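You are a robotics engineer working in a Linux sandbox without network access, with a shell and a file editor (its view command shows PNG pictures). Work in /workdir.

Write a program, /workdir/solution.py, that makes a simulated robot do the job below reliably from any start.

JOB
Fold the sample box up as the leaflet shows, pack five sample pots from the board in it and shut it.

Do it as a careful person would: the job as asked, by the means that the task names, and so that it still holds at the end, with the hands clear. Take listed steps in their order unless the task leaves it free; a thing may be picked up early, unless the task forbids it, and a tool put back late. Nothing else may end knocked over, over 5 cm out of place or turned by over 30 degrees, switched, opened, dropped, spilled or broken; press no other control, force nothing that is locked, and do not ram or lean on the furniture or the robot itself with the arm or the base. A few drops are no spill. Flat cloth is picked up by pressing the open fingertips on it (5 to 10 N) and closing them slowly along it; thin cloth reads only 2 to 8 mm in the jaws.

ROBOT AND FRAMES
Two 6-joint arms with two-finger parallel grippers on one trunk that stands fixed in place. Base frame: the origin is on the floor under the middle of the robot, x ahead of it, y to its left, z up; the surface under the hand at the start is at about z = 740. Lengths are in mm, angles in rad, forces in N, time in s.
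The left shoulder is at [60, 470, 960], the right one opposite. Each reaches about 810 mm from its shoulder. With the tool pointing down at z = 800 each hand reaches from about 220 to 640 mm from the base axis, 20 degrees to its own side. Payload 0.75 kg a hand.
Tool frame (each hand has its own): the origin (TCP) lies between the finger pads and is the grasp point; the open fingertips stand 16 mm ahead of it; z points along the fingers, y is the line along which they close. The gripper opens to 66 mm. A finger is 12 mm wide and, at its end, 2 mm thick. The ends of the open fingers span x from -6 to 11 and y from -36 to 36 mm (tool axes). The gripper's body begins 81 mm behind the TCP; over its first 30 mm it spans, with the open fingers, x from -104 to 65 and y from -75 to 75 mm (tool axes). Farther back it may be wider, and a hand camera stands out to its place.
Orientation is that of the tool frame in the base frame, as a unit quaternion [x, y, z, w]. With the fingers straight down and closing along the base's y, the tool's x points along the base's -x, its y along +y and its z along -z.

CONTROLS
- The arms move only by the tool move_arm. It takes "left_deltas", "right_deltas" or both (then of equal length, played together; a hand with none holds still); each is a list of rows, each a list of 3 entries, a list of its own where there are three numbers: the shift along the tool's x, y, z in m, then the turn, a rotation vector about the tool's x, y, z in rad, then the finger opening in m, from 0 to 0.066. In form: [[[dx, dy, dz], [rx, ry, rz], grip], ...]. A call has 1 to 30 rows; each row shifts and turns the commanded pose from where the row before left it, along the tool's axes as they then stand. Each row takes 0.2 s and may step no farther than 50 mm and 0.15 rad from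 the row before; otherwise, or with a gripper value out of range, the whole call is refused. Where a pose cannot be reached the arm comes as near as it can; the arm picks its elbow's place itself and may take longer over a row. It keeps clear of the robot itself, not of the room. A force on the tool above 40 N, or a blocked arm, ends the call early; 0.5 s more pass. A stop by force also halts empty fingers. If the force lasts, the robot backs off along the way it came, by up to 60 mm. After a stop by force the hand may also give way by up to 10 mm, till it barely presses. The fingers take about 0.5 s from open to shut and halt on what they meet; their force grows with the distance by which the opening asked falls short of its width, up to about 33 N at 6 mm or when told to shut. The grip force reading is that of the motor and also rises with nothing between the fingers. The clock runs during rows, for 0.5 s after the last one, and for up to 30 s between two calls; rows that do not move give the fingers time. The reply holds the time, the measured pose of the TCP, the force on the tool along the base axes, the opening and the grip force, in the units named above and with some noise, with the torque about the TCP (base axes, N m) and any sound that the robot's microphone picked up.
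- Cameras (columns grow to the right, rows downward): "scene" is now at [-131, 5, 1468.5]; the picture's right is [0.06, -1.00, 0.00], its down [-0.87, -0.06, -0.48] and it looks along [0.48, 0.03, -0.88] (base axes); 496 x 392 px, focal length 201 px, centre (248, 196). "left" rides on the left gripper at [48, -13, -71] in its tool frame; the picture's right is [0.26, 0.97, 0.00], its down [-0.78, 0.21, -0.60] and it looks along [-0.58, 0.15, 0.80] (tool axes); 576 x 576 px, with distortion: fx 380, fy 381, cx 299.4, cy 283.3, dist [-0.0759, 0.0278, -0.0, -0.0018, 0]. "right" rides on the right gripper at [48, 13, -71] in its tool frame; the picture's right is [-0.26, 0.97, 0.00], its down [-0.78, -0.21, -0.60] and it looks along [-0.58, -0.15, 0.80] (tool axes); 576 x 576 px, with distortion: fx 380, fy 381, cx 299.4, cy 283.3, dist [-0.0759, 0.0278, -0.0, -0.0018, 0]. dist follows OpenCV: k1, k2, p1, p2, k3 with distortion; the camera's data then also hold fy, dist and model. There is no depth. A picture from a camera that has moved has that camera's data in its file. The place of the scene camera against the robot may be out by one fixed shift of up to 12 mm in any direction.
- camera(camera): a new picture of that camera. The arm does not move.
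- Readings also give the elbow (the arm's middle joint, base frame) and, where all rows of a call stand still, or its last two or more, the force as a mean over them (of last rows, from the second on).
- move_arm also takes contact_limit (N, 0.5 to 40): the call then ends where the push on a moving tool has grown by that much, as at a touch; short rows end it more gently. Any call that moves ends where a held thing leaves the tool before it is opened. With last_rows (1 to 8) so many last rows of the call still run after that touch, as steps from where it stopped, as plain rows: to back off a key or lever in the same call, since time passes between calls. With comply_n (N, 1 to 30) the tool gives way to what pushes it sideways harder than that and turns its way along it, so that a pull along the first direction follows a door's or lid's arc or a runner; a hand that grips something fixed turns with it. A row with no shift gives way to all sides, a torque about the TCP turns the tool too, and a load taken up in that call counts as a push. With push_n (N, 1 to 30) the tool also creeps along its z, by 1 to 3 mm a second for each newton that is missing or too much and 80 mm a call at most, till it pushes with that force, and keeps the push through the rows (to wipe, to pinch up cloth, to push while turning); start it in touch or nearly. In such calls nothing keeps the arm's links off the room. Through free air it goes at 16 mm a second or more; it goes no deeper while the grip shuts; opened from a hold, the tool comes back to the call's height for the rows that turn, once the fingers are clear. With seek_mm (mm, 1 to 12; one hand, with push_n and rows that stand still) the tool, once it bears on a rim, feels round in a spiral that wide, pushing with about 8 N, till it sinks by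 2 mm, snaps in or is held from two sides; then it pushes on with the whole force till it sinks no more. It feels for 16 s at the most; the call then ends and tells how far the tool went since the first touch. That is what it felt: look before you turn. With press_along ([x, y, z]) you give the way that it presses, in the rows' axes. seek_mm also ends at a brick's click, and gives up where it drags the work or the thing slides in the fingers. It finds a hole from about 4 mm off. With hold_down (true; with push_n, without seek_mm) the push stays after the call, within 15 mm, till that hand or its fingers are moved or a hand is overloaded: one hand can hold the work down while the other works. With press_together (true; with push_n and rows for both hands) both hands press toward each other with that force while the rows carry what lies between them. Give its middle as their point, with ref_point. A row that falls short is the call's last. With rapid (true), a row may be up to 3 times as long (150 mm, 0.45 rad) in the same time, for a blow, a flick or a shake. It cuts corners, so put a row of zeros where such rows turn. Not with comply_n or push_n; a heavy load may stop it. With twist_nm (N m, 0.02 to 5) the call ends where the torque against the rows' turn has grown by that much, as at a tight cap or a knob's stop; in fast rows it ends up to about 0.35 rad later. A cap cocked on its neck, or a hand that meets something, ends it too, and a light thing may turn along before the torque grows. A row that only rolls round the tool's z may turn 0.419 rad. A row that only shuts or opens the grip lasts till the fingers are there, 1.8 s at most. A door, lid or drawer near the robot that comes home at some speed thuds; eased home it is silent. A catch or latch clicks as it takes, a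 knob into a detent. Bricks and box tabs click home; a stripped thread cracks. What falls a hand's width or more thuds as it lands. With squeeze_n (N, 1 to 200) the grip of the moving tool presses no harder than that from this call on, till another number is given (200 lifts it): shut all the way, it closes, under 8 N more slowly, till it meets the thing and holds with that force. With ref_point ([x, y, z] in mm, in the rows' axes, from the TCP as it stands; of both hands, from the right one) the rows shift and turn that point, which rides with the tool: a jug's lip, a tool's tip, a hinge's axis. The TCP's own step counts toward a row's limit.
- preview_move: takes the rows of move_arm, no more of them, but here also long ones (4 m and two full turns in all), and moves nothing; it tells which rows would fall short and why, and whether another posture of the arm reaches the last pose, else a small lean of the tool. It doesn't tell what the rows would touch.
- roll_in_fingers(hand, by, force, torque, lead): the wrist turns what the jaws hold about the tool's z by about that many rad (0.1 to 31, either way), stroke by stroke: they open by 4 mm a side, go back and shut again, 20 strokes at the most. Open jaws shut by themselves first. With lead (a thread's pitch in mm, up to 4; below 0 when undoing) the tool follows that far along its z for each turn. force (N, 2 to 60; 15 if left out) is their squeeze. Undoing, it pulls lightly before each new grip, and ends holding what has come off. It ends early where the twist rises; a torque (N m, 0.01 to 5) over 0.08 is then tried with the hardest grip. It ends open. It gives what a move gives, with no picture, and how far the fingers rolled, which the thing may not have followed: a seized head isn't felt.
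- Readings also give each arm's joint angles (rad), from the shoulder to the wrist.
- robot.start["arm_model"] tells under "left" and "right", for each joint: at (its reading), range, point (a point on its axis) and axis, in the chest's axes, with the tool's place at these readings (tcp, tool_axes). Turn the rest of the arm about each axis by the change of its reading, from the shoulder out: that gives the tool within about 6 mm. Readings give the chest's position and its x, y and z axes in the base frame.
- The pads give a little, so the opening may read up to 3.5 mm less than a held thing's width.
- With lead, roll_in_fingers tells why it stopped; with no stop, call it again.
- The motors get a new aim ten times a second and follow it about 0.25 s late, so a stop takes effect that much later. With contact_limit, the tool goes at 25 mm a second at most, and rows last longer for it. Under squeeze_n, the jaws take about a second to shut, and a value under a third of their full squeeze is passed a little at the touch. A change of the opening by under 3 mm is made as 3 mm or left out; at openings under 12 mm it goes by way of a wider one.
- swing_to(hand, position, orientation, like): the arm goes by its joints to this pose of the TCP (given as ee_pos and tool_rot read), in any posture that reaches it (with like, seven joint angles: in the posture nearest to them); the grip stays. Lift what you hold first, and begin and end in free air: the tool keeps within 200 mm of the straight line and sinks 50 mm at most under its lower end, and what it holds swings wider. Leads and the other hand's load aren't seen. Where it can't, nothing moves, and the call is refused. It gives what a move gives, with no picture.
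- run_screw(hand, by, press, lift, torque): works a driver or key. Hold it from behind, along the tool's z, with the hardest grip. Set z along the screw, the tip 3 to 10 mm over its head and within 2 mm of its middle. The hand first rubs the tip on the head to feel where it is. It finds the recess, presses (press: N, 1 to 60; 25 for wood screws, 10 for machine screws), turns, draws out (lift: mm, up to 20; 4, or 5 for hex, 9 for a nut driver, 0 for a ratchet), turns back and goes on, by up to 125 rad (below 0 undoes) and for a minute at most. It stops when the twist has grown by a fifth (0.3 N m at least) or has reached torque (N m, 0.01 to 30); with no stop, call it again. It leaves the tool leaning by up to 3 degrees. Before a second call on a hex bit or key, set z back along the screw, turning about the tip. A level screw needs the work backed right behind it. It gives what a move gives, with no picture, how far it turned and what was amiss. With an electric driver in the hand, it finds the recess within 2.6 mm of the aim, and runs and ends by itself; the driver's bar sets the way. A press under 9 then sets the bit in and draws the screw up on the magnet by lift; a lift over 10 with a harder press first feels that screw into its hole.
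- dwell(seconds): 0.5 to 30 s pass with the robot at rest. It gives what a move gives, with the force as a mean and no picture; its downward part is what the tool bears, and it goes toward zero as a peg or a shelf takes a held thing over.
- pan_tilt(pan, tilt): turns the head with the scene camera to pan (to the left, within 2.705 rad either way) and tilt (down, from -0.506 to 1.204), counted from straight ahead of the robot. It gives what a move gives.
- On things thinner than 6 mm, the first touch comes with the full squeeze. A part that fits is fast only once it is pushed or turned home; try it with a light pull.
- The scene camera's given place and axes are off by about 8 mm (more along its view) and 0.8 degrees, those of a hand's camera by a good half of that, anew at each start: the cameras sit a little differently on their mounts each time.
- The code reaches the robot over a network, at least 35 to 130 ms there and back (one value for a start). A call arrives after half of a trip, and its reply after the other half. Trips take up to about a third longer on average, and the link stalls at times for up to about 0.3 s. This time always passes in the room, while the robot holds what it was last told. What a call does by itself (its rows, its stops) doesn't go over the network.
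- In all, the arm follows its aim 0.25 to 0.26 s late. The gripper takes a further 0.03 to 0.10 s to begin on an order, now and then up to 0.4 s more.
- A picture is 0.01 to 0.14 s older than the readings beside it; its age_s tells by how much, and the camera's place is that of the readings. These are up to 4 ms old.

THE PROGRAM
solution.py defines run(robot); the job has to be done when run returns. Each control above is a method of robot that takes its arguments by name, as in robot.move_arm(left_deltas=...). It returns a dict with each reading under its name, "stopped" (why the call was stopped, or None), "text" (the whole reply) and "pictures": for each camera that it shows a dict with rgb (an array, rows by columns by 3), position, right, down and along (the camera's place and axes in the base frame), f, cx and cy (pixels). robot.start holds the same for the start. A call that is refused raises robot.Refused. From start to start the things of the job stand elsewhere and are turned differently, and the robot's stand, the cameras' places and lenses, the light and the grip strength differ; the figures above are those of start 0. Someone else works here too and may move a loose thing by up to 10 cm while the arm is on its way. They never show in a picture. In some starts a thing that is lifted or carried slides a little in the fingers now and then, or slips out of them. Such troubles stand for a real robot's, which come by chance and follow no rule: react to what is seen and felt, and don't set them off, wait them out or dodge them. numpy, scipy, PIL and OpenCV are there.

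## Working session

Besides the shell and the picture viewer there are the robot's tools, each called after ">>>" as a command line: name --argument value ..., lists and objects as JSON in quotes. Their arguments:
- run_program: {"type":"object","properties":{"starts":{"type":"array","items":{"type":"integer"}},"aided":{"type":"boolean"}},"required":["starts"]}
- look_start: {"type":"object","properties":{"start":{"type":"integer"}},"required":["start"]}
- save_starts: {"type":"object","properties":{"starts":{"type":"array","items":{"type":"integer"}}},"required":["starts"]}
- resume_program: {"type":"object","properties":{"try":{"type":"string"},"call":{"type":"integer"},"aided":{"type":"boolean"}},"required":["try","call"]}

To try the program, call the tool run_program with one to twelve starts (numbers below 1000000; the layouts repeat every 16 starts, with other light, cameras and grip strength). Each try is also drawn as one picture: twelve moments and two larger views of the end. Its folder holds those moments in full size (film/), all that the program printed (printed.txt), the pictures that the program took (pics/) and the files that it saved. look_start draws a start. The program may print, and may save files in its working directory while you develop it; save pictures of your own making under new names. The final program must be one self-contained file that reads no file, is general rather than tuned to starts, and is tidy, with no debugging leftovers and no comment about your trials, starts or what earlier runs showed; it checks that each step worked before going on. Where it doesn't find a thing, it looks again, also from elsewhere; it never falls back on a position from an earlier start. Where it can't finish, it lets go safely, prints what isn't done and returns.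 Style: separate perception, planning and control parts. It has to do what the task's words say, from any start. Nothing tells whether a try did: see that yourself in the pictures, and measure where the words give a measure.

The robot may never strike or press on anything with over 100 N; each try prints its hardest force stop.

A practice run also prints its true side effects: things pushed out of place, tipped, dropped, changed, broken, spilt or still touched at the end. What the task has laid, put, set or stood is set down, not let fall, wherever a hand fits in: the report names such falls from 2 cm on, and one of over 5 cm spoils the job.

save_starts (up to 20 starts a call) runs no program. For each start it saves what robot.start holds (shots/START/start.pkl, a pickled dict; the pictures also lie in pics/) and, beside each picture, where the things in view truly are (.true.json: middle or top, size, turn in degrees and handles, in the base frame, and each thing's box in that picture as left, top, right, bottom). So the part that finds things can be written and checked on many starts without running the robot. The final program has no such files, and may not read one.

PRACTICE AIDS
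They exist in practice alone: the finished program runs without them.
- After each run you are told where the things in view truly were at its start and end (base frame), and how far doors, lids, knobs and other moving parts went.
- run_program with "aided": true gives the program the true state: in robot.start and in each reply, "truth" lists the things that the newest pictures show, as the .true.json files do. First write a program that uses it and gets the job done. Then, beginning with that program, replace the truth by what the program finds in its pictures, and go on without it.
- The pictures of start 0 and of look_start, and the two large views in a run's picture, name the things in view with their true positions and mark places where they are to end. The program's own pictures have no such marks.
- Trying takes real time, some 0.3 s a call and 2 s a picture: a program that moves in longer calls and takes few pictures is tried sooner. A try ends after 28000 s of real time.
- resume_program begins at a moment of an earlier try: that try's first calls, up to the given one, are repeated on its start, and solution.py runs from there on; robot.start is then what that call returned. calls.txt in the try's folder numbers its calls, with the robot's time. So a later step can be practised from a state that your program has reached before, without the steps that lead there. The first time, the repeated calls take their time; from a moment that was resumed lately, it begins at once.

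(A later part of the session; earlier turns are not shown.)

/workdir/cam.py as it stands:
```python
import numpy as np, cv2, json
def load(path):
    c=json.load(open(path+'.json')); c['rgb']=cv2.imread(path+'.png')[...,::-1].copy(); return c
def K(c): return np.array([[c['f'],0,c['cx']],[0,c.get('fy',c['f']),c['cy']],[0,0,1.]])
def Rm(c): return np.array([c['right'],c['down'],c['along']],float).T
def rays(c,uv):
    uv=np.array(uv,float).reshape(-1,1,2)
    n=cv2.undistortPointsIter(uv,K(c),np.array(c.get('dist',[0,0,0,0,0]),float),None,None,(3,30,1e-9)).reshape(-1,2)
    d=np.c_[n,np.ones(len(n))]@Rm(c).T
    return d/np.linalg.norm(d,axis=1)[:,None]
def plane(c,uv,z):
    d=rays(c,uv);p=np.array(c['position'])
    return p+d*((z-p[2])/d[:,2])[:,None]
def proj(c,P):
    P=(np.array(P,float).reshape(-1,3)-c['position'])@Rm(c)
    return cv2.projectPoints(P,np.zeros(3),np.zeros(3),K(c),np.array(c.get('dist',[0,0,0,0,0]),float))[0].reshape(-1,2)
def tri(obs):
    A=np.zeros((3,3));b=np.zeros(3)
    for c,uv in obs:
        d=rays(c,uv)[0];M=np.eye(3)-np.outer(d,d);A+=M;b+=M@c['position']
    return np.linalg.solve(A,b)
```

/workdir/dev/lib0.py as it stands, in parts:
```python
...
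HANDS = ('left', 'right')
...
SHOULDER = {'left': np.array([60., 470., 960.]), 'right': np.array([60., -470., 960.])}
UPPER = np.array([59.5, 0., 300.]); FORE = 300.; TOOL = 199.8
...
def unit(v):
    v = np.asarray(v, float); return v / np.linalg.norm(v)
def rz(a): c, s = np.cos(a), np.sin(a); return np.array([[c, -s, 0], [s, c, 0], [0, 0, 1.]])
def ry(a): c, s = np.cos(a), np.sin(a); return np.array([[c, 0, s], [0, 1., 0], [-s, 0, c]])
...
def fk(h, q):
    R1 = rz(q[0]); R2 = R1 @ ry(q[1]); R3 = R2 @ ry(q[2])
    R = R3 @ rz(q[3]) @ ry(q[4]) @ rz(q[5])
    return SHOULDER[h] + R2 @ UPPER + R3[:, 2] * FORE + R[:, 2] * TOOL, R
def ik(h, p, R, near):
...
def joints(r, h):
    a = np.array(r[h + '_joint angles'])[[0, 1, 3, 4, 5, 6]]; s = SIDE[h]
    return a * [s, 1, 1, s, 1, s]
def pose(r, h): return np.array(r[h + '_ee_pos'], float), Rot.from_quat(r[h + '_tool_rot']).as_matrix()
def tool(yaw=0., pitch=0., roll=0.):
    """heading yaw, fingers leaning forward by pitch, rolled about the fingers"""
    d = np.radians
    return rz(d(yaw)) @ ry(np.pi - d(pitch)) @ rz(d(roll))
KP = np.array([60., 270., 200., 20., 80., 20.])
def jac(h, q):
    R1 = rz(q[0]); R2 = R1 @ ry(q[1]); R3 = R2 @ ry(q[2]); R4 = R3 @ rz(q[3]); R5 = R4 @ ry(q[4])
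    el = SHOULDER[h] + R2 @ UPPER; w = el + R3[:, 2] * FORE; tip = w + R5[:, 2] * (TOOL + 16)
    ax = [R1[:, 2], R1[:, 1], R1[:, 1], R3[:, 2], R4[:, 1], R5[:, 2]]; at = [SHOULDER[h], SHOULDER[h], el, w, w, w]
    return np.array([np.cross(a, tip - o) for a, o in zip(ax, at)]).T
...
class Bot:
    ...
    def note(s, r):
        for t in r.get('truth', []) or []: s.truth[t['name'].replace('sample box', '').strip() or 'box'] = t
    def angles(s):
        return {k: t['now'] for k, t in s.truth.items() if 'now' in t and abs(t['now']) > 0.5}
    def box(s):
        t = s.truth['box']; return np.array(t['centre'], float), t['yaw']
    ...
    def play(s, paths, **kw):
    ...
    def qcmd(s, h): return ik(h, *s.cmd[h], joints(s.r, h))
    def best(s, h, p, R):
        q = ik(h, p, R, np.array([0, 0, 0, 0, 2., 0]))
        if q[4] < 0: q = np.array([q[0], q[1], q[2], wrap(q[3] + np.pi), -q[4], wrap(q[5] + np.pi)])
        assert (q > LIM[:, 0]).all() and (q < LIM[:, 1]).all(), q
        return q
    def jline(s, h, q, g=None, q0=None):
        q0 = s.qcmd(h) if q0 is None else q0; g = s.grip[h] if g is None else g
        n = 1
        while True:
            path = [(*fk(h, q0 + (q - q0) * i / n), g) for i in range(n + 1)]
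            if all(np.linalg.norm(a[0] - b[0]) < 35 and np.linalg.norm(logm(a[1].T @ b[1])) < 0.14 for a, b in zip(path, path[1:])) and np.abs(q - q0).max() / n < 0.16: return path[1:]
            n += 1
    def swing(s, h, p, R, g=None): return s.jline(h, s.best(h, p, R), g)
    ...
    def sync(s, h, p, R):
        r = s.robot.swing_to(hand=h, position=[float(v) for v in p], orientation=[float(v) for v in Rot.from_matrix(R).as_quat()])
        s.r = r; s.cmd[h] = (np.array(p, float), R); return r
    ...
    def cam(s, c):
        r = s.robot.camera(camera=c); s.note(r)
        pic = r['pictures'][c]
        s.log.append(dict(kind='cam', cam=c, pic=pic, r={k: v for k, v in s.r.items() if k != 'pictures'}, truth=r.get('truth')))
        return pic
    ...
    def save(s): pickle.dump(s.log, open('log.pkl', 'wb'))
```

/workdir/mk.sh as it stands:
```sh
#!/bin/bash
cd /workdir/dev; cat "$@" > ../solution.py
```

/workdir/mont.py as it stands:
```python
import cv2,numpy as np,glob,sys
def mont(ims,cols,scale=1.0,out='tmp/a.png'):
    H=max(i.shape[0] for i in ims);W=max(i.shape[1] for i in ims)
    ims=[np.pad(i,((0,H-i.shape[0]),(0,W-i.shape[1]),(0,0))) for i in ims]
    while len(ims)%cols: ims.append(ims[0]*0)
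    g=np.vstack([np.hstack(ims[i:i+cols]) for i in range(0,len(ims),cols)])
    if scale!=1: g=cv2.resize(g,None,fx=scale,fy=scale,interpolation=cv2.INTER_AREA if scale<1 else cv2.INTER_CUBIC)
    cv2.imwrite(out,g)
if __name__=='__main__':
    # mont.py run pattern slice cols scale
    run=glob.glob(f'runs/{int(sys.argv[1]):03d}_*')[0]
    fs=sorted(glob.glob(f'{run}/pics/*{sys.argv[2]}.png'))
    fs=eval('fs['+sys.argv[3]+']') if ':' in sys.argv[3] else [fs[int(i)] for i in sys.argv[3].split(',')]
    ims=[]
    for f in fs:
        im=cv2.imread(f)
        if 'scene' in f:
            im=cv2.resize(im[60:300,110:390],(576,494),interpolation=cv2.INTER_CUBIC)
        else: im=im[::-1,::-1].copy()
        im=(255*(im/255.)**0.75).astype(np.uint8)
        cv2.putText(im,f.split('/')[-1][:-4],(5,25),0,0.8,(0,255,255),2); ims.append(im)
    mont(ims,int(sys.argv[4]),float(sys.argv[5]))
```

```bash
cd /workdir; cat > dev/lib1.py <<'E'
OFF={'left':np.radians([-0.22,-1.23,1.61,-1.83,-3.18,0.52]),'right':np.radians([0,-0.18,-0.18,0.17,0.29,0.16])}
def grav(q):
    R1=rz(q[0]);R2=R1@ry(q[1]);R3=R2@ry(q[2]);R4=R3@rz(q[3]);R5=R4@ry(q[4]);R6=R5@rz(q[5])
    sh=np.zeros(3);el=R2@UPPER;w=el+R3[:,2]*FORE
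    ms=[(0.8,el*.75,1),(0.35,el+R3[:,2]*105,2),(0.42,el+R3[:,2]*250,3),(0.12,w+R5[:,2]*46,4),(0.75,w+R6@[-10,0,110],5)]
    ax=[R1[:,2],R1[:,1],R1[:,1],R3[:,2],R4[:,1],R5[:,2]];at=[sh,sh,el,w,w,w]
    return np.array([sum(m*9.81*np.cross((c-at[j])/1000,[0,0,-1])@ax[j] for m,c,k in ms if k>=j) for j in range(6)])
SAG=np.array([0,2.1,2.0,6,3,0])/1000;F0=np.array([0.3,5.6,4.5,2.3,3.3,2.5])/1000;F1=np.array([0,1.,1.,5,3,0])/1000
def TIP(side=0,gap=0): return np.array([3.7,side*gap/2,16.])
class Bot2(Bot):
    def __init__(s,robot):
        Bot.__init__(s,robot);s.aim={h:s.q(h) for h in HANDS};s.dir={h:np.zeros(6) for h in HANDS}
        c,y=s.box();s.frame(c,y)
    def frame(s,c,y): s.c=np.array([c[0],c[1],740.]);s.B=rz(np.radians(y))
    def q(s,h): return ik(h,*pose(s.r,h),joints(s.r,h))
    def at(s,h,pt):
        p,R=fk(h,s.q(h)+OFF[h]);return s.B.T@(p+R@pt-s.c)
    def solve(s,h,P,R,pt):
        R=s.B@R;return s.best(h,s.c+s.B@np.array(P,float)-R@pt,R)-OFF[h]
    def way(s,h,qs,g=None,F=(0,0,0)):
        g=s.grip[h] if g is None else g;out=[];qc0=s.qcmd(h) 
        for q in qs:
            d=q-s.aim[h];s.dir[h]=np.clip(s.dir[h]+d/0.004,-1,1);s.aim[h]=q;G=grav(q)
            qc=q-SAG*G+s.dir[h]*(F0+F1*abs(G))+jac(h,q).T@(s.B@np.array(F,float))/1000/KP
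            out+=s.jline(h,qc,g,qc0);qc0=qc
        return out
    def to(s,h,Ps,R,pt,g=None,F=(0,0,0),rest=0,**kw):
        Ps=np.atleast_2d(Ps);Rs=R if np.ndim(R)==3 else [R]*len(Ps)
        w=s.way(h,[s.solve(h,P,R,pt) for P,R in zip(Ps,Rs)],g,F)
        return s.play({h:w+w[-1:]*rest},**kw)
    def F(s,h): return s.B.T@np.array(s.r.get(h+'_mean force',s.r[h+'_ft_force']))
    def land(s,h,P,R,pt,step=1.5,fz=4.,most=20):
        P=np.array(P,float)
        for i in range(int(most/step)):
            z0=s.at(h,pt)[2];P[2]-=step;s.to(h,P,R,pt)
            if s.F(h)[2]>fz and z0-s.at(h,pt)[2]<0.6*step: return P
    def rep(s,tag,h,pt):
        t=s.truth['box'];print(tag,h[0],s.at(h,pt),'F',s.F(h),'gap',s.r[h+'_finger_gap'],s.angles(),t['centre'],t['yaw'],t.get('tilt'))
E
cat > dev/e5.py <<'E'
def run(robot):
    b=Bot2(robot)
    try:
        Rr=b.B.T@tool(65,25);Rl=tool(0,10,-90);pl=TIP(1,66);pr=TIP()
        b.play({'left':b.way('left',[b.solve('left',(-160,0,100),Rl,pl)],66),'right':b.way('right',[b.solve('right',(50,0,100),Rr,pr)],0)})
        for h in HANDS: b.sync(h,*b.cmd[h])
        b.to('right',[(50,0,z) for z in (70,40,20,12)],Rr,pr);b.rep('above','right',pr)
        b.land('right',(50,0,12),Rr,pr,2);b.rep('land','right',pr)
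        b.to('right',b.at('right',pr),Rr,pr,F=(0,0,-12));b.rep('hold','right',pr)
        b.to('left',[(-158,0,z) for z in (70,40,20,10,7)],Rl,pl);b.rep('above','left',pl)
        P=b.land('left',(-158,0,7),Rl,pl,1,3.5);b.rep('land','left',pl);b.cam('left')
        for g in (58,50,42,34):
            b.play({'left':[(*b.cmd['left'],g)]*2});b.rep('close','left',TIP(1,g))
        b.cam('left');pl=TIP(1,34)
        P=b.at('left',pl)
        for a in (5,10,15,20,30,40,50):
            t=np.radians(a);d=np.array([np.cos(t),0,-np.sin(t)])
            b.to('left',P+[49.3*(1-np.cos(t)),0,49.3*np.sin(t)],Rl,pl,F=6*d);b.rep(a,'left',pl)
        b.cam('left');b.cam('scene');b.rep('x','left',pl)
        b.to('left',(-175,0,40),Rl,pl);b.rep('off','left',pl);b.cam('scene');b.rep('off','left',pl)
    finally: b.save()
E
./mk.sh lib0.py lib1.py e5.py
```

```text
(no output)
```

>>> run_program --starts '[11]' --aided true

```text
start 11: the program ran to its end; ended at 25 s after 29 calls; force stops 0; side effects: sample box is still touched; picture: runs/012_start11/film.png
truly, at the start (base frame, mm): sample box middle [327.0, 128.0, 741.0], turned -80.0 degrees; sample pot middle [309.0, -106.0, 761.0], turned 85.0 degrees; sample box inside top [329.0, 129.0, 743.0], turned -80.0 degrees; sample pot middle [311.0, -197.0, 761.0], turned 68.0 degrees; sample pot middle [235.0, -159.0, 761.0], turned 102.0 degrees; sample pot middle [387.0, -235.0, 761.0], turned 34.0 degrees; sample pot middle [385.0, -144.0, 761.0], turned 51.0 degrees; sample box right side middle [349.0, 4.0, 741.0], turned to 0.0 degrees (shut 90.0, open 0.0); sample box right back ear middle [446.0, 22.0, 741.0], turned to 0.0 degrees (shut 90.0, open 0.0); sample box right front ear middle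 [251.0, -13.0, 741.0], turned to -0.0 degrees (shut 90.0, open 0.0); sample box back wall middle [424.0, 146.0, 741.0], turned to -0.0 degrees (shut 90.0, open 0.0); sample box front wall middle [230.0, 111.0, 741.0], turned to -0.0 degrees (shut 90.0, open 0.0); sample box right lid wing middle [540.0, 49.0, 741.0], turned to 0.0 degrees (shut 90.0, open 0.0); board middle [329.0, -161.0, 744.0], turned 64.0 degrees; sample box lid middle [516.0, 162.0, 741.0], turned to 0.0 degrees (shut 90.0, open 0.0); sample box left side middle [305.0, 253.0, 741.0], turned to 0.0 degrees (shut 90.0, open 0.0)
truly, at the end (base frame, mm): sample box middle [326.0, 125.0, 741.0], turned -80.0 degrees; sample pot middle [309.0, -108.0, 761.0], turned 85.0 degrees; sample box inside top [327.0, 125.0, 743.0], turned -80.0 degrees; sample pot middle [311.0, -198.0, 761.0], turned 68.0 degrees; sample pot middle [235.0, -161.0, 761.0], turned 102.0 degrees; sample pot middle [388.0, -236.0, 761.0], turned 34.0 degrees; sample pot middle [385.0, -145.0, 761.0], turned 51.0 degrees; sample box left side middle [304.0, 249.0, 742.0], turned to 0.0 degrees (shut 90.0, open 0.0); sample box right side middle [347.0, 1.0, 742.0], turned to 0.0 degrees (shut 90.0, open 0.0); sample box front wall middle [228.0, 108.0, 742.0], turned to 0.0 degrees (shut 90.0, open 0.0); sample box left back ear middle [401.0, 266.0, 742.0], turned to 0.0 degrees (shut 90.0, open 0.0); sample box right front ear middle [249.0, -16.0, 742.0], turned to 0.1 degrees (shut 90.0, open 0.0); sample box back wall middle [423.0, 142.0, 742.0], turned to 0.0 degrees (shut 90.0, open 0.0); sample box left front ear middle [206.0, 232.0, 742.0], turned to 0.0 degrees (shut 90.0, open 0.0); sample box right back ear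 middle [444.0, 17.0, 742.0], turned to 0.0 degrees (shut 90.0, open 0.0); sample box left lid wing middle [499.0, 272.0, 742.0], turned to 0.0 degrees (shut 90.0, open 0.0)
truly, parts that move: sample box right side turns from 90 (shut) to 0 (open) degrees: 0 at the start, 0 to 0 on the way, 0 at the end; sample box right back ear turns from 90 (shut) to 0 (open) degrees: 0 at the start, 0 to 0 on the way, 0 at the end; sample box right front ear turns from 90 (shut) to 0 (open) degrees: -0 at the start, -0 to 0.1 on the way, 0.1 at the end; sample box back wall turns from 90 (shut) to 0 (open) degrees: -0 at the start, -0 to -0 on the way, 0 at the end; sample box front wall turns from 90 (shut) to 0 (open) degrees: -0 at the start, -0 to -0 on the way, 0 at the end; sample box right lid wing turns from 90 (shut) to 0 (open) degrees: 0 at the start, 0 to 0 on the way, 0 at the end; sample box lid turns from 90 (shut) to 0 (open) degrees: 0 at the start, 0 to 0 on the way, -0 at the end; sample box left side turns from 90 (shut) to 0 (open) degrees: 0 at the start, 0 to 5.1 on the way, 0 at the end
above r [53.1 -1.9  9.7] F [ 0.5 -1.1  2.2] gap 0.0 {} [327.0, 128.0, 741.0] -80.0 0
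land r [53.4 -2.1  6.2] F [ 4.9 -3.6  4.4] gap 0.0 {} [327.0, 129.0, 741.0] -80.0 0
hold r [55.2 -3.7  6.1] F [-7.6  6.6  7.6] gap 0.0 {} [326.0, 127.0, 741.0] -80.0 0
above l [-158.    -1.2    6.2] F [0.9 0.6 2.1] gap 65.9 {} [326.0, 127.0, 741.0] -80.0 0
land l [-159.2   -1.5    2.8] F [ 0.1 -1.1  3.8] gap 65.9 {} [326.0, 127.0, 741.0] -80.0 0
close l [-154.6   -0.6    3.4] F [0.4 0.5 2.1] gap 58.1 {} [326.0, 126.0, 741.0] -80.0 0
close l [-151.8   -1.4    3.4] F [-0.5 -0.5  1. ] gap 50.0 {} [326.0, 126.0, 741.0] -80.0 0
close l [-148.5   -1.1    4. ] F [-1.4 -0.1  1.9] gap 42.4 {} [326.0, 126.0, 741.0] -80.0 0
close l [-147.6   -0.8    3.9] F [-2.3  0.7  2.2] gap 34.8 {} [326.0, 125.0, 741.0] -80.0 0
5 l [-146.5   -0.9    7.9] F [-3.6  2.9 -4. ] gap 35.6 {'left side': 5.1} [326.0, 125.0, 741.0] -80.0 0
10 l [-141.6   -4.4   12.6] F [ 0.5 -0.2 -2.4] gap 34.3 {} [326.0, 125.0, 741.0] -80.0 0
15 l [-137.6   -3.8   17.4] F [-0.4 -0.4 -3.5] gap 34.3 {} [326.0, 125.0, 741.0] -80.0 0
20 l [-135.3   -2.4   21.3] F [-0.6 -0.8 -3.5] gap 34.3 {} [326.0, 125.0, 741.0] -80.0 0
30 l [-133.1   -1.9   27.7] F [-0.3 -0.1 -2.5] gap 34.3 {} [326.0, 125.0, 741.0] -80.0 0
40 l [-129.8   -2.7   34.2] F [ 0.7 -0.  -3. ] gap 34.3 {} [326.0, 125.0, 741.0] -80.0 0
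50 l [-125.8   -2.8   40.6] F [-0.7  0.  -3.2] gap 34.3 {} [326.0, 125.0, 741.0] -80.0 0
x l [-125.8   -2.8   40.6] F [-0.7  0.  -3.2] gap 34.3 {} [326.0, 125.0, 741.0] -80.0 0
off l [-175.1    0.4   38.1] F [ 2.3  2.9 -2.1] gap 34.3 {} [326.0, 125.0, 741.0] -80.0 0
off l [-175.1    0.4   38.1] F [ 2.3  2.9 -2.1] gap 34.3 {} [326.0, 125.0, 741.0] -80.0 0
```

```bash
cd /workdir; cat > ident3.py <<'E'
import sys;sys.path.insert(0,'dev')
exec(open('dev/lib0.py').read());exec(open('dev/lib1.py').read())
np.set_printoptions(precision=2,suppress=True,linewidth=200)
def axes(h,q):
    R1=rz(q[0]);R2=R1@ry(q[1]);R3=R2@ry(q[2]);R4=R3@rz(q[3]);R5=R4@ry(q[4])
    el=SHOULDER[h]+R2@UPPER;w=el+R3[:,2]*FORE
    return np.array([R1[:,2],R1[:,1],R1[:,1],R3[:,2],R4[:,1],R5[:,2]]),np.array([SHOULDER[h],SHOULDER[h],el,w,w,w])
for run in sys.argv[1:]:
  L=pickle.load(open(f'runs/{run}/log.pkl','rb'))
  for h in HANDS:
    A=[]
    for e in L[1:]:
        if e['kind']!='move' or h not in e['paths'] or e['r']['stopped']: continue
        r=e['r'];p,R=pose(r,h);qm=ik(h,p,R,joints(r,h));qc=ik(h,*e['paths'][h][-1][:2],qm)
        ax,at=axes(h,qm);F=np.array(r.get(h+'_mean force',r[h+'_ft_force']));T=np.array(r[h+'_torque'])
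        tau=np.cross(ax,(p-at)/1000)@F+ax@T
        A.append((tau,(qm-qc)*1000,grav(qm)))
    A=np.array(A);print(run,h,len(A))
    for j in range(6):
        X=np.c_[A[:,0,j],A[:,2,j],np.ones(len(A))];x=np.linalg.lstsq(X,A[:,1,j],rcond=1e-4)[0]
        print('  ',j,'kp %.0f'%(1000/x[0]),x,'rms',np.std(X@x-A[:,1,j]).round(2),'tau sd',A[:,0,j].std().round(2),'e sd',A[:,1,j].std().round(1))
E
python3 ident3.py 011_start10 010_start11 012_start11
```

```text
011_start10 left 71
   0 kp 578 [1.73 0.   0.27] rms 2.21 tau sd 0.29 e sd 2.3
   1 kp 71 [14.1   1.15  8.02] rms 11.41 tau sd 0.49 e sd 13.5
   2 kp 200 [ 4.99  3.15 -6.37] rms 5.34 tau sd 1.1 e sd 7.8
   3 kp 56 [17.82  9.45  0.44] rms 3.87 tau sd 0.12 e sd 4.9
   4 kp 1511 [0.66 7.48 1.27] rms 5.34 tau sd 0.82 e sd 5.5
   5 kp 25 [39.97 65.64 -0.02] rms 3.97 tau sd 0.03 e sd 4.2
011_start10 right 71
   0 kp 687 [1.46 0.   0.6 ] rms 1.68 tau sd 0.25 e sd 1.7
   1 kp 173 [ 5.79 -0.78 27.77] rms 15.72 tau sd 0.8 e sd 16.4
   2 kp 235 [  4.25   9.28 -25.56] rms 8.5 tau sd 1.36 e sd 10.4
   3 kp 79 [12.6  11.4  -0.42] rms 2.91 tau sd 0.08 e sd 3.6
   4 kp -2212 [-0.45  7.85 -1.26] rms 6.16 tau sd 1.11 e sd 6.2
   5 kp 97 [ 10.3  -49.96   0.58] rms 3.65 tau sd 0.02 e sd 3.7
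010_start11 left 19
   0 kp 66 [15.08  0.    2.19] rms 4.91 tau sd 0.71 e sd 11.7
   1 kp 176 [  5.69  13.09 -54.1 ] rms 4.36 tau sd 1.6 e sd 10.5
   2 kp 264 [ 3.78  5.83 -4.41] rms 2.33 tau sd 1.49 e sd 5.9
   3 kp 104 [   9.57 -379.25   33.37] rms 5.7 tau sd 0.35 e sd 11.5
   4 kp -1032 [-0.97 82.94 42.59] rms 4.92 tau sd 0.37 e sd 5.4
   5 kp -10 [  -99.46 13224.43   618.32] rms 9.93 tau sd 0.03 e sd 11.0
010_start11 right 5
   0 kp -1791 [-0.56  0.   -0.5 ] rms 0.56 tau sd 0.37 e sd 0.6
   1 kp 303 [3.3  1.01 0.1 ] rms 0.36 tau sd 4.08 e sd 13.5
   2 kp 312 [   3.2  -275.43 1052.08] rms 0.2 tau sd 2.92 e sd 8.9
   3 kp 466 [    2.15 -1775.1    -15.56] rms 0.97 tau sd 0.07 e sd 1.9
   4 kp 118 [   8.48 -349.56  151.28] rms 1.94 tau sd 1.08 e sd 9.8
   5 kp 3 [294.51  -1.29   9.32] rms 1.35 tau sd 0.01 e sd 3.0
012_start11 left 17
   0 kp 74 [13.55  0.    1.73] rms 3.25 tau sd 0.37 e sd 6.0
   1 kp 79 [ 12.69 -27.64 165.34] rms 3.47 tau sd 0.8 e sd 12.3
   2 kp 168 [  5.94  18.96 -38.88] rms 2.9 tau sd 0.61 e sd 5.8
   3 kp 84 [   11.87 -1616.9     45.71] rms 5.21 tau sd 0.15 e sd 6.8
   4 kp 111 [   9.05 -733.     77.  ] rms 2.48 tau sd 0.21 e sd 6.7
   5 kp 15 [   67.87 -9674.94   -98.04] rms 3.85 tau sd 0.03 e sd 6.6
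012_start11 right 4
   0 kp -834 [-1.2   0.   -0.96] rms 0.2 tau sd 0.39 e sd 0.5
   1 kp 4490 [0.22 0.2  0.02] rms 1.24 tau sd 2.42 e sd 1.4
   2 kp 430 [   2.32  187.04 -688.59] rms 0.27 tau sd 2.76 e sd 9.0
   3 kp -55 [  -18.26 -4241.85   -54.46] rms 0.48 tau sd 0.05 e sd 0.9
   4 kp 142 [  7.02 -69.21  29.9 ] rms 0.19 tau sd 1.3 e sd 9.3
   5 kp 12 [86.26  0.07 -4.9 ] rms 0.45 tau sd 0.01 e sd 1.2
```

```bash
cd /workdir; python3 - <<'E'
s=open('dev/lib1.py').read()
s=s.replace("""            d=q-s.aim[h];s.dir[h]=np.clip(s.dir[h]+d/0.004,-1,1);s.aim[h]=q;G=grav(q)
            qc=q-SAG*G+s.dir[h]*(F0+F1*abs(G))+jac(h,q).T@(s.B@np.array(F,float))/1000/KP
""","""            G=grav(q);q=q+jac(h,q).T@(s.B@np.array(F,float))/1000/KP
            d=q-s.aim[h];s.dir[h]=np.clip(s.dir[h]+d/0.004,-1,1);s.aim[h]=q
            qc=q-SAG*G+s.dir[h]*(F0+F1*abs(G))
""")
s="KP=np.array([65.,280,250,25,110,20])\n"+s
open('dev/lib1.py','w').write(s)
E
cat > dev/e5.py <<'E'
def run(robot):
    b=Bot2(robot)
    try:
        Rr=b.B.T@tool(65,25);Rl=tool(0,10,-90);pl=TIP(1,66);pr=TIP()
        b.play({'left':b.way('left',[b.solve('left',(-160,0,100),Rl,pl)],66),'right':b.way('right',[b.solve('right',(50,0,100),Rr,pr)],0)})
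        for h in HANDS: b.sync(h,*b.cmd[h])
        b.to('right',[(50,0,z) for z in (70,40,20,12)],Rr,pr)
        b.land('right',(50,0,12),Rr,pr,2);b.rep('land','right',pr)
        b.to('right',b.at('right',pr),Rr,pr,F=(0,0,-20),rest=2);b.rep('hold','right',pr)
        b.to('left',[(-158,0,z) for z in (70,40,20,10,7)],Rl,pl)
        P=b.land('left',(-158,0,7),Rl,pl,1,5);b.rep('land','left',pl)
        for g in (58,50,42,34,26):
            b.play({'left':[(*b.cmd['left'],g)]*2});b.rep('close','left',TIP(1,g))
        pl=TIP(1,26)
        P=b.at('left',pl)
        b.to('left',P,Rl,pl,F=(10,0,0));b.rep('push','left',pl)
        for a in (3,6,10,15,20,30,40,50):
            t=np.radians(a);d=np.array([np.cos(t/2),0,-np.sin(t/2)])
            b.to('left',P+[49.3*(1-np.cos(t)),0,49.3*np.sin(t)],Rl,pl,F=10*d);b.rep(a,'left',pl)
        b.cam('left');b.cam('scene');b.rep('x','left',pl)
        b.to('left',(-175,0,40),Rl,pl);b.rep('off','left',pl);b.cam('scene');b.rep('off','left',pl)
    finally: b.save()
E
./mk.sh lib0.py lib1.py e5.py
```

```text
(no output)
```

>>> run_program --starts '[11]' --aided true

```text
start 11: the program ran to its end; ended at 29 s after 31 calls; force stops 0; side effects: sample box is still touched; picture: runs/013_start11/film.png
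truly, at the start (base frame, mm): sample box middle [327.0, 128.0, 741.0], turned -80.0 degrees; sample pot middle [309.0, -106.0, 761.0], turned 85.0 degrees; sample box inside top [329.0, 129.0, 743.0], turned -80.0 degrees; sample pot middle [311.0, -197.0, 761.0], turned 68.0 degrees; sample pot middle [235.0, -159.0, 761.0], turned 102.0 degrees; sample pot middle [387.0, -235.0, 761.0], turned 34.0 degrees; sample pot middle [385.0, -144.0, 761.0], turned 51.0 degrees; sample box right side middle [349.0, 4.0, 741.0], turned to 0.0 degrees (shut 90.0, open 0.0); sample box right back ear middle [446.0, 22.0, 741.0], turned to 0.0 degrees (shut 90.0, open 0.0); sample box right front ear middle [251.0, -13.0, 741.0], turned to -0.0 degrees (shut 90.0, open 0.0); sample box back wall middle [424.0, 146.0, 741.0], turned to -0.0 degrees (shut 90.0, open 0.0); sample box front wall middle [230.0, 111.0, 741.0], turned to -0.0 degrees (shut 90.0, open 0.0); sample box right lid wing middle [540.0, 49.0, 741.0], turned to 0.0 degrees (shut 90.0, open 0.0); board middle [329.0, -161.0, 744.0], turned 64.0 degrees; sample box lid middle [516.0, 162.0, 741.0], turned to 0.0 degrees (shut 90.0, open 0.0); sample box left side middle [305.0, 253.0, 741.0], turned to 0.0 degrees (shut 90.0, open 0.0)
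truly, at the end (base frame, mm): sample box middle [328.0, 127.0, 741.0], turned -80.0 degrees; sample pot middle [309.0, -106.0, 761.0], turned 85.0 degrees; sample box inside top [329.0, 128.0, 743.0], turned -80.0 degrees; sample pot middle [311.0, -197.0, 761.0], turned 68.0 degrees; sample pot middle [235.0, -159.0, 761.0], turned 102.0 degrees; sample pot middle [387.0, -235.0, 761.0], turned 34.0 degrees; sample pot middle [385.0, -144.0, 761.0], turned 51.0 degrees; sample box left side middle [306.0, 251.0, 746.0], turned to 9.6 degrees (shut 90.0, open 0.0); sample box right side middle [350.0, 3.0, 742.0], turned to 0.0 degrees (shut 90.0, open 0.0); sample box front wall middle [230.0, 110.0, 742.0], turned to 0.0 degrees (shut 90.0, open 0.0); sample box left back ear middle [402.0, 268.0, 746.0], turned to 0.0 degrees (shut 90.0, open 0.0); sample box back wall middle [425.0, 145.0, 742.0], turned to 0.0 degrees (shut 90.0, open 0.0); sample box left front ear middle [207.0, 234.0, 746.0], turned to 0.0 degrees (shut 90.0, open 0.0); sample box right front ear middle [251.0, -14.0, 742.0], turned to 0.0 degrees (shut 90.0, open 0.0); sample box right back ear middle [446.0, 21.0, 742.0], turned to 0.0 degrees (shut 90.0, open 0.0); sample box lid middle [517.0, 161.0, 742.0], turned to -0.0 degrees (shut 90.0, open 0.0)
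truly, parts that move: sample box right side turns from 90 (shut) to 0 (open) degrees: 0 at the start, 0 to 0 on the way, 0 at the end; sample box right back ear turns from 90 (shut) to 0 (open) degrees: 0 at the start, 0 to 0 on the way, 0 at the end; sample box right front ear turns from 90 (shut) to 0 (open) degrees: -0 at the start, -0 to -0 on the way, 0 at the end; sample box back wall turns from 90 (shut) to 0 (open) degrees: -0 at the start, -0 to -0 on the way, 0 at the end; sample box front wall turns from 90 (shut) to 0 (open) degrees: -0 at the start, -0 to -0 on the way, 0 at the end; sample box right lid wing turns from 90 (shut) to 0 (open) degrees: 0 at the start, 0 to 0 on the way, 0 at the end; sample box lid turns from 90 (shut) to 0 (open) degrees: 0 at the start, 0 to 0 on the way, -0 at the end; sample box left side turns from 90 (shut) to 0 (open) degrees: 0 at the start, 0 to 28.4 on the way, 9.6 at the end
land r [53.5 -0.9  6.3] F [ 5.1 -3.6  4.1] gap 0.0 {} [327.0, 129.0, 741.0] -80.0 0
hold r [52.8  0.2  5.8] F [-6.8  5.2 23.9] gap 0.0 {} [328.0, 130.0, 741.0] -80.0 0
land l [-159.1   -1.5    3. ] F [-1.5 -0.8  8.7] gap 65.9 {} [328.0, 130.0, 741.0] -80.0 0
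close l [-156.3   -0.8    2.9] F [-2.3 -0.2 12.9] gap 58.3 {} [327.0, 129.0, 741.0] -80.0 0
close l [-153.2   -0.5    3. ] F [-2.  -0.3  8.2] gap 50.2 {} [327.0, 129.0, 741.0] -80.0 0
close l [-151.1   -0.4    2.9] F [-4.2 -0.5  7. ] gap 42.9 {} [327.0, 129.0, 741.0] -80.0 0
close l [-150.2   -0.3    2.8] F [-7.5 -0.2  8.8] gap 35.1 {} [327.0, 129.0, 741.0] -80.0 0
close l [-149.2   -0.2    3. ] F [-9.2 -1.4  6.7] gap 27.3 {} [328.0, 128.0, 741.0] -80.0 0
push l [-148.7   -0.2    2.8] F [-10.7   3.8   0.6] gap 28.6 {} [328.0, 128.0, 741.0] -80.0 0
3 l [-148.6   -0.2    3.5] F [-8.9  3.3 -4.8] gap 28.1 {'left side': 1.0} [328.0, 128.0, 741.0] -80.0 0
6 l [-148.5   -0.3    5.2] F [-9.3  4.7 -6.1] gap 28.1 {'left side': 3.1} [328.0, 128.0, 741.0] -80.0 0
10 l [-148.1   -0.2    9.1] F [-8.3  2.8 -6.5] gap 27.8 {'left side': 7.5} [328.0, 128.0, 741.0] -80.0 0
15 l [-148.    -0.7   12.6] F [-8.6  1.8 -5.5] gap 27.8 {'left side': 12.0} [328.0, 128.0, 741.0] -80.0 0
20 l [-146.2   -0.6   17.4] F [-9.7  0.9 -5.4] gap 27.8 {'left side': 17.9} [328.0, 128.0, 741.0] -80.0 0
30 l [-143.    -0.6   25.4] F [-10.    1.4  -3.3] gap 27.8 {'left side': 28.4} [328.0, 127.0, 741.0] -80.0 0
40 l [-124.9   -5.    36.5] F [ 0.4  0.5 -3.7] gap 26.2 {'left side': 9.6} [328.0, 127.0, 741.0] -80.0 0
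50 l [-119.4   -4.9   41.6] F [ 0.5  0.2 -3.9] gap 26.2 {'left side': 9.6} [328.0, 127.0, 741.0] -80.0 0
x l [-119.4   -4.9   41.6] F [ 0.5  0.2 -3.9] gap 26.2 {'left side': 9.6} [328.0, 127.0, 741.0] -80.0 0
off l [-173.    -1.3   40.8] F [ 2.   2.1 -1.8] gap 26.2 {'left side': 9.6} [328.0, 127.0, 741.0] -80.0 0
off l [-173.    -1.3   40.8] F [ 2.   2.1 -1.8] gap 26.2 {'left side': 9.6} [328.0, 127.0, 741.0] -80.0 0
```

```bash
cd /workdir; cat > dev/e6.py <<'E'
def run(robot):
    b=Bot2(robot)
    try:
        Rl=tool(0,35,-90);pl=TIP(1,66)
        b.to('left',(-170,0,40),Rl,pl,66);b.sync('left',*b.cmd['left'])
        b.to('left',[(-160,0,z) for z in (25,15,9,6)],Rl,pl);b.rep('low','left',pl)
        b.to('left',[(-153,0,6),(-146,0,6.5),(-142,0,8)],Rl,pl);b.rep('in','left',pl)
        def arc(a,r=40,t=-3): a=np.radians(a);return (-101.5-r*np.cos(a)+t*np.sin(a),0,1.5+r*np.sin(a)+t*np.cos(a)+2.5)
        last=10
        for top in (50,90,110,125,140,155):
            b.to('left',[arc(a) for a in np.arange(last,top+1,5)],Rl,pl);b.rep(top,'left',pl)
            last=top-40
            b.to('left',[arc(a) for a in np.arange(top,last-1,-10)],Rl,pl);b.rep('   back','left',pl)
        r=robot.dwell(seconds=20);b.note(r);b.rep('dwell','left',pl);b.cam('left');b.cam('scene')
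    finally: b.save()
E
./mk.sh lib0.py lib1.py e6.py
```

```text
(no output)
```

>>> resume_program --try "013_start11" --call 29 --aided true

```text
start 11: the program ran to its end; ended at 83 s after 19 calls; force stops 0; side effects: sample box is still touched; sample box left side is still touched; picture: runs/014_start11/film.png
truly, at the start (base frame, mm): sample box middle [327.0, 128.0, 741.0], turned -80.0 degrees; sample pot middle [309.0, -106.0, 761.0], turned 85.0 degrees; sample box inside top [329.0, 129.0, 743.0], turned -80.0 degrees; sample pot middle [311.0, -197.0, 761.0], turned 68.0 degrees; sample pot middle [235.0, -159.0, 761.0], turned 102.0 degrees; sample pot middle [387.0, -235.0, 761.0], turned 34.0 degrees; sample pot middle [385.0, -144.0, 761.0], turned 51.0 degrees; sample box right side middle [349.0, 4.0, 741.0], turned to 0.0 degrees (shut 90.0, open 0.0); sample box right back ear middle [446.0, 22.0, 741.0], turned to 0.0 degrees (shut 90.0, open 0.0); sample box right front ear middle [251.0, -13.0, 741.0], turned to -0.0 degrees (shut 90.0, open 0.0); sample box back wall middle [424.0, 146.0, 741.0], turned to -0.0 degrees (shut 90.0, open 0.0); sample box front wall middle [230.0, 111.0, 741.0], turned to -0.0 degrees (shut 90.0, open 0.0); sample box right lid wing middle [540.0, 49.0, 741.0], turned to 0.0 degrees (shut 90.0, open 0.0); board middle [329.0, -161.0, 744.0], turned 64.0 degrees; sample box lid middle [516.0, 162.0, 741.0], turned to 0.0 degrees (shut 90.0, open 0.0); sample box left side middle [305.0, 253.0, 741.0], turned to 0.0 degrees (shut 90.0, open 0.0)
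truly, at the end (base frame, mm): sample box middle [328.0, 127.0, 741.0], turned -80.0 degrees; sample pot middle [309.0, -106.0, 761.0], turned 85.0 degrees; sample box inside top [329.0, 127.0, 743.0], turned -80.0 degrees; sample pot middle [311.0, -197.0, 761.0], turned 68.0 degrees; sample pot middle [235.0, -159.0, 761.0], turned 102.0 degrees; sample pot middle [387.0, -235.0, 761.0], turned 34.0 degrees; sample pot middle [385.0, -144.0, 761.0], turned 51.0 degrees; sample box left side middle [312.0, 219.0, 765.0], turned to 110.1 degrees (shut 90.0, open 0.0); sample box right side middle [349.0, 3.0, 742.0], turned to 0.0 degrees (shut 90.0, open 0.0); sample box left back ear middle [407.0, 241.0, 767.0], turned to -13.6 degrees (shut 90.0, open 0.0); sample box front wall middle [230.0, 110.0, 742.0], turned to 0.0 degrees (shut 90.0, open 0.0); sample box left front ear middle [213.0, 208.0, 767.0], turned to -13.6 degrees (shut 90.0, open 0.0); sample box back wall middle [425.0, 144.0, 741.0], turned to 0.0 degrees (shut 90.0, open 0.0); sample box right front ear middle [251.0, -14.0, 742.0], turned to 0.0 degrees (shut 90.0, open 0.0); sample box right back ear middle [446.0, 20.0, 742.0], turned to 0.0 degrees (shut 90.0, open 0.0); sample box lid middle [517.0, 160.0, 742.0], turned to -0.0 degrees (shut 90.0, open 0.0)
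truly, parts that move: sample box right side turns from 90 (shut) to 0 (open) degrees: 0 at the start, 0 to 0 on the way, 0 at the end; sample box right back ear turns from 90 (shut) to 0 (open) degrees: 0 at the start, 0 to 0 on the way, 0 at the end; sample box right front ear turns from 90 (shut) to 0 (open) degrees: -0 at the start, -0 to -0 on the way, 0 at the end; sample box back wall turns from 90 (shut) to 0 (open) degrees: -0 at the start, -0 to -0 on the way, 0 at the end; sample box front wall turns from 90 (shut) to 0 (open) degrees: -0 at the start, -0 to -0 on the way, 0 at the end; sample box right lid wing turns from 90 (shut) to 0 (open) degrees: 0 at the start, 0 to 0 on the way, 0 at the end; sample box lid turns from 90 (shut) to 0 (open) degrees: 0 at the start, 0 to 0 on the way, -0 at the end; sample box left side turns from 90 (shut) to 0 (open) degrees: 0 at the start, 0 to 146.9 on the way, 110.1 at the end
low l [-159.8    0.4    5.7] F [-1.1 -2.7  2.2] gap 65.9 {'left side': 9.6} [328.0, 127.0, 741.0] -80.0 0
in l [-146.     1.4    6.3] F [-4.2 -2.  -0.3] gap 65.9 {'left side': 12.6} [328.0, 127.0, 741.0] -80.0 0
50 l [-135.     1.3   28.5] F [-2.2  1.1 -5.8] gap 65.9 {'left side': 42.1} [328.0, 127.0, 741.0] -80.0 0
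   back l [-142.5    0.2    7.8] F [ 0.4 -0.1  1.3] gap 65.9 {'left side': 18.3} [328.0, 127.0, 741.0] -80.0 0
90 l [-108.8    1.5   41.8] F [-4.8 -3.  -0.9] gap 65.9 {'left side': 82.7} [328.0, 127.0, 741.0] -80.0 0
   back l [-129.6   -0.3   32.9] F [-0.7  0.6  1. ] gap 65.9 {'left side': 50.6} [328.0, 127.0, 741.0] -80.0 0
110 l [-94.8   1.9  39.7] F [-5.8 -3.1  2.8] gap 65.9 {'left side': 103.8} [328.0, 127.0, 741.0] -80.0 0
   back l [-118.3    0.1   38.9] F [ 1.5  3.1 -3.4] gap 65.9 {'left side': 68.4} [328.0, 127.0, 741.0] -80.0 0
125 l [-83.9   3.6  37.6] F [-5.9 -1.5  4. ] gap 65.9 {'left side': 120.2} [328.0, 127.0, 741.0] -80.0 0
   back l [-108.1   -1.    42.3] F [ 1.7  2.6 -3.4] gap 65.9 {'left side': 83.9} [328.0, 127.0, 741.0] -80.0 0
140 l [-75.8   2.6  31.8] F [-5.8 -3.   5.9] gap 65.9 {'left side': 134.9, 'left front ear': -0.6} [328.0, 127.0, 741.0] -80.0 0
   back l [-98.3  -1.5  41.9] F [ 1.2  2.4 -2.3] gap 65.9 {'left side': 98.3, 'left front ear': -1.3, 'left back ear': -1.3} [328.0, 127.0, 741.0] -80.0 0
155 l [-70.1   4.1  26.3] F [-13.8  -6.5  20. ] gap 65.9 {'left side': 146.9, 'left front ear': -25.5, 'left back ear': -25.4} [328.0, 127.0, 741.0] -80.0 0
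   back l [-88.2   0.1  41.5] F [ 1.5  1.9 -2.9] gap 65.9 {'left side': 112.1, 'left front ear': -13.6, 'left back ear': -13.6} [328.0, 127.0, 741.0] -80.0 0
dwell l [-88.2   0.1  41.5] F [ 1.5  1.9 -2.9] gap 65.9 {'left side': 110.1, 'left front ear': -13.6, 'left back ear': -13.6} [328.0, 127.0, 741.0] -80.0 0
```

```bash
cd /workdir; cat > dev/e7.py <<'E'
def run(robot):
    b=Bot2(robot)
    try:
        pr=TIP()
        b.play({'right':b.swing('right',np.array([330,-330,1000.]),tool(0,0),66)})
        for p,R in (([400,330,830],tool(-30,-25,180-40)),([420,300,900],tool(0,-20,170)),([330,200,900],tool(0,0,180))):
            try: b.play({'left':b.swing('left',np.array(p,float),R,66)}); b.cam('left')
            except Exception as e: print(e)
        b.cam('scene')
        Rl=b.B.T@tool(-45,0)
        b.play({'left':b.way('left',[b.solve('left',(0,0,100),Rl,pr)],0)})
        b.sync('left',*b.cmd['left'])
        b.to('left',[(0,0,z) for z in (70,40,20,12)],Rl,pr)
        b.land('left',(0,0,12),Rl,pr,2);b.rep('land','left',pr)
        P=b.at('left',pr)
        b.to('left',P,Rl,pr,F=(0,0,-12),rest=2);b.rep('hold','left',pr)
        for d in ((-10,0),(-20,0),(-40,0),(-60,0),(-60,20),(-60,40),(-40,40),(-20,40),(-20,20),(-20,0)):
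            b.to('left',P+[*d,0],Rl,pr,F=(0,0,-12),rest=2);b.rep(d,'left',pr)
    finally: b.save()
E
./mk.sh lib0.py lib1.py e7.py
```

```text
(no output)
```

>>> run_program --starts '[11]' --aided true

```text
start 11: the program ran to its end; ended at 31 s after 25 calls; force stops 0; side effects: sample box is still touched; picture: runs/015_start11/film.png
truly, at the start (base frame, mm): sample box middle [327.0, 128.0, 741.0], turned -80.0 degrees; sample pot middle [309.0, -106.0, 761.0], turned 85.0 degrees; sample box inside top [329.0, 129.0, 743.0], turned -80.0 degrees; sample pot middle [311.0, -197.0, 761.0], turned 68.0 degrees; sample pot middle [235.0, -159.0, 761.0], turned 102.0 degrees; sample pot middle [387.0, -235.0, 761.0], turned 34.0 degrees; sample pot middle [385.0, -144.0, 761.0], turned 51.0 degrees; sample box right side middle [349.0, 4.0, 741.0], turned to 0.0 degrees (shut 90.0, open 0.0); sample box right back ear middle [446.0, 22.0, 741.0], turned to 0.0 degrees (shut 90.0, open 0.0); sample box right front ear middle [251.0, -13.0, 741.0], turned to -0.0 degrees (shut 90.0, open 0.0); sample box back wall middle [424.0, 146.0, 741.0], turned to -0.0 degrees (shut 90.0, open 0.0); sample box front wall middle [230.0, 111.0, 741.0], turned to -0.0 degrees (shut 90.0, open 0.0); sample box right lid wing middle [540.0, 49.0, 741.0], turned to 0.0 degrees (shut 90.0, open 0.0); board middle [329.0, -161.0, 744.0], turned 64.0 degrees; sample box lid middle [516.0, 162.0, 741.0], turned to 0.0 degrees (shut 90.0, open 0.0); sample box left side middle [305.0, 253.0, 741.0], turned to 0.0 degrees (shut 90.0, open 0.0)
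truly, at the end (base frame, mm): sample box middle [337.0, 136.0, 741.0], turned -85.0 degrees; sample pot middle [309.0, -106.0, 761.0], turned 85.0 degrees; sample box inside top [339.0, 136.0, 743.0], turned -85.0 degrees; sample pot middle [311.0, -197.0, 761.0], turned 68.0 degrees; sample pot middle [235.0, -159.0, 761.0], turned 102.0 degrees; sample pot middle [387.0, -235.0, 761.0], turned 34.0 degrees; sample pot middle [385.0, -144.0, 761.0], turned 51.0 degrees; sample box back wall middle [435.0, 144.0, 741.0], turned to 0.0 degrees (shut 90.0, open 0.0); sample box front wall middle [239.0, 127.0, 742.0], turned to 0.0 degrees (shut 90.0, open 0.0); sample box left side middle [326.0, 261.0, 742.0], turned to 0.0 degrees (shut 90.0, open 0.0); sample box wall top middle [211.0, 125.0, 742.0], turned to 0.0 degrees (shut 90.0, open 0.0); sample box left back ear middle [424.0, 270.0, 742.0], turned to 0.0 degrees (shut 90.0, open 0.0); sample box right side middle [348.0, 10.0, 742.0], turned to 0.0 degrees (shut 90.0, open 0.0); sample box left front ear middle [227.0, 253.0, 742.0], turned to 0.0 degrees (shut 90.0, open 0.0); sample box inner wall middle [184.0, 122.0, 742.0], turned to 0.0 degrees (shut 90.0, open 0.0); sample box right back ear middle [446.0, 19.0, 742.0], turned to 0.0 degrees (shut 90.0, open 0.0)
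truly, parts that move: sample box right side turns from 90 (shut) to 0 (open) degrees: 0 at the start, 0 to 0 on the way, 0 at the end; sample box right back ear turns from 90 (shut) to 0 (open) degrees: 0 at the start, 0 to 0 on the way, 0 at the end; sample box right front ear turns from 90 (shut) to 0 (open) degrees: -0 at the start, -0 to -0 on the way, 0 at the end; sample box back wall turns from 90 (shut) to 0 (open) degrees: -0 at the start, -0 to -0 on the way, 0 at the end; sample box front wall turns from 90 (shut) to 0 (open) degrees: -0 at the start, -0 to -0 on the way, 0 at the end; sample box right lid wing turns from 90 (shut) to 0 (open) degrees: 0 at the start, 0 to 0 on the way, 0 at the end; sample box lid turns from 90 (shut) to 0 (open) degrees: 0 at the start, 0 to 0 on the way, 0 at the end; sample box left side turns from 90 (shut) to 0 (open) degrees: 0 at the start, 0 to 0 on the way, 0 at the end
land l [-2.8  0.   5.9] F [-3.5 -2.7  5.8] gap 0.0 {} [327.0, 128.0, 741.0] -80.0 0
hold l [-2.9  0.2  6.1] F [-1.1 -0.5 19.1] gap 0.0 {} [327.0, 128.0, 741.0] -80.0 0
(-10, 0) l [-12.   -2.9   5.6] F [6.1 2.3 5.5] gap 0.0 {} [323.0, 136.0, 741.0] -80.0 0
(-20, 0) l [-21.3  -4.6   5.6] F [6.  1.8 4.6] gap 0.0 {} [320.0, 143.0, 741.0] -81.0 0
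(-40, 0) l [-41.3  -5.9   5.6] F [5.5 1.  4.6] gap 0.0 {} [317.0, 154.0, 741.0] -83.0 0
(-60, 0) l [-60.1  -6.4   5.8] F [5.6 0.8 4. ] gap 0.0 {} [313.0, 165.0, 741.0] -86.0 0
(-60, 20) l [-59.1   7.8   5.8] F [-4.6 -8.4 17.2] gap 0.0 {} [324.0, 165.0, 741.0] -87.0 0
(-60, 40) l [-56.9  26.1   5.9] F [-2.4 -8.8 16.4] gap 0.0 {} [341.0, 167.0, 741.0] -87.0 0
(-40, 40) l [-46.3  35.5   6.1] F [-9.5 -6.9 22.6] gap 0.0 {} [353.0, 158.0, 741.0] -86.0 0
(-20, 40) l [-29.4  43.    6.2] F [-11.2  -4.7  22.3] gap 0.0 {} [363.0, 143.0, 741.0] -85.0 0
(-20, 20) l [-28.6  30.    6. ] F [1.8 6.  7.9] gap 0.0 {} [352.0, 140.0, 741.0] -85.0 0
(-20, 0) l [-28.   12.9   6. ] F [1.5 6.1 8.3] gap 0.0 {} [337.0, 136.0, 741.0] -85.0 0
```

```bash
cd /workdir; python3 mont.py 15 left 1: 3 0.9
```

```text
(no output)
```

View /workdir/tmp/a.png

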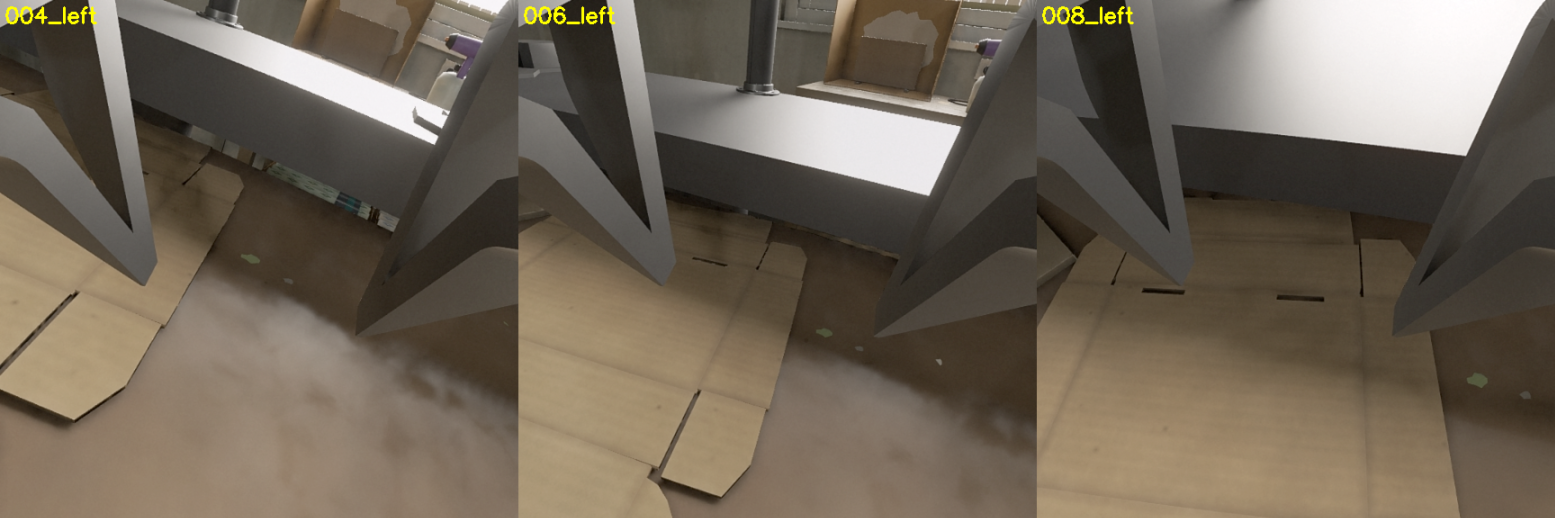

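```bash
cd /workdir; cat > tmp/pl.py <<'E'
import sys;sys.path.insert(0,'.');sys.path.insert(0,'dev')
exec(open('dev/lib0.py').read());exec(open('dev/lib1.py').read())
import cam as C
L=[e for e in pickle.load(open('runs/015_start11/log.pkl','rb')) if e['kind']=='cam' and e['cam']=='left']
def ray(i,u,v):
    e=L[i];c=e['pic'];p,R=pose(e['r'],'left');q=ik('left',p,R,joints(e['r'],'left'));pt,Rt=fk('left',q+OFF['left'])
    d=Rt@R.T@C.rays(c,[575-(u-518.4*i)/.9,575-v/.9])[0];return pt+Rt@(R.T@(c['position']-p)+[8.2,0.5,-3.4]),d
for name,obs in (('top',[(0,120,15),(0,430,143),(1,655,125),(1,930,195),(2,1172,125),(2,1466,156)]),('bot',[(0,135,100),(0,395,215),(1,665,192),(1,900,252),(2,1183,187),(2,1430,222)])):
    A=[];b=[]
    for o in obs:
        p,d=ray(*o);n=unit([d[2],-d[0]]);A.append(n);b.append(n@p[[0,2]])
    x=np.linalg.lstsq(np.array(A),np.array(b),rcond=None)[0];print(name,x,np.array(A)@x-b)
for o in ((0,215,148),(0,390,232),(1,790,228)):
    p,d=ray(*o);print(p+d*(740-p[2])/d[2])
E
python3 tmp/pl.py
```

```text
top [184.9 839.7] [ 0.8  2.6 -5.6  0.3  1.   1. ]
bot [180.8 773.1] [-0.1 -1.4  5.6 -2.9 -0.4 -0.9]
[125.8 188.2 740. ]
[133.8 396.  740. ]
[131.9 209.9 740. ]
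```

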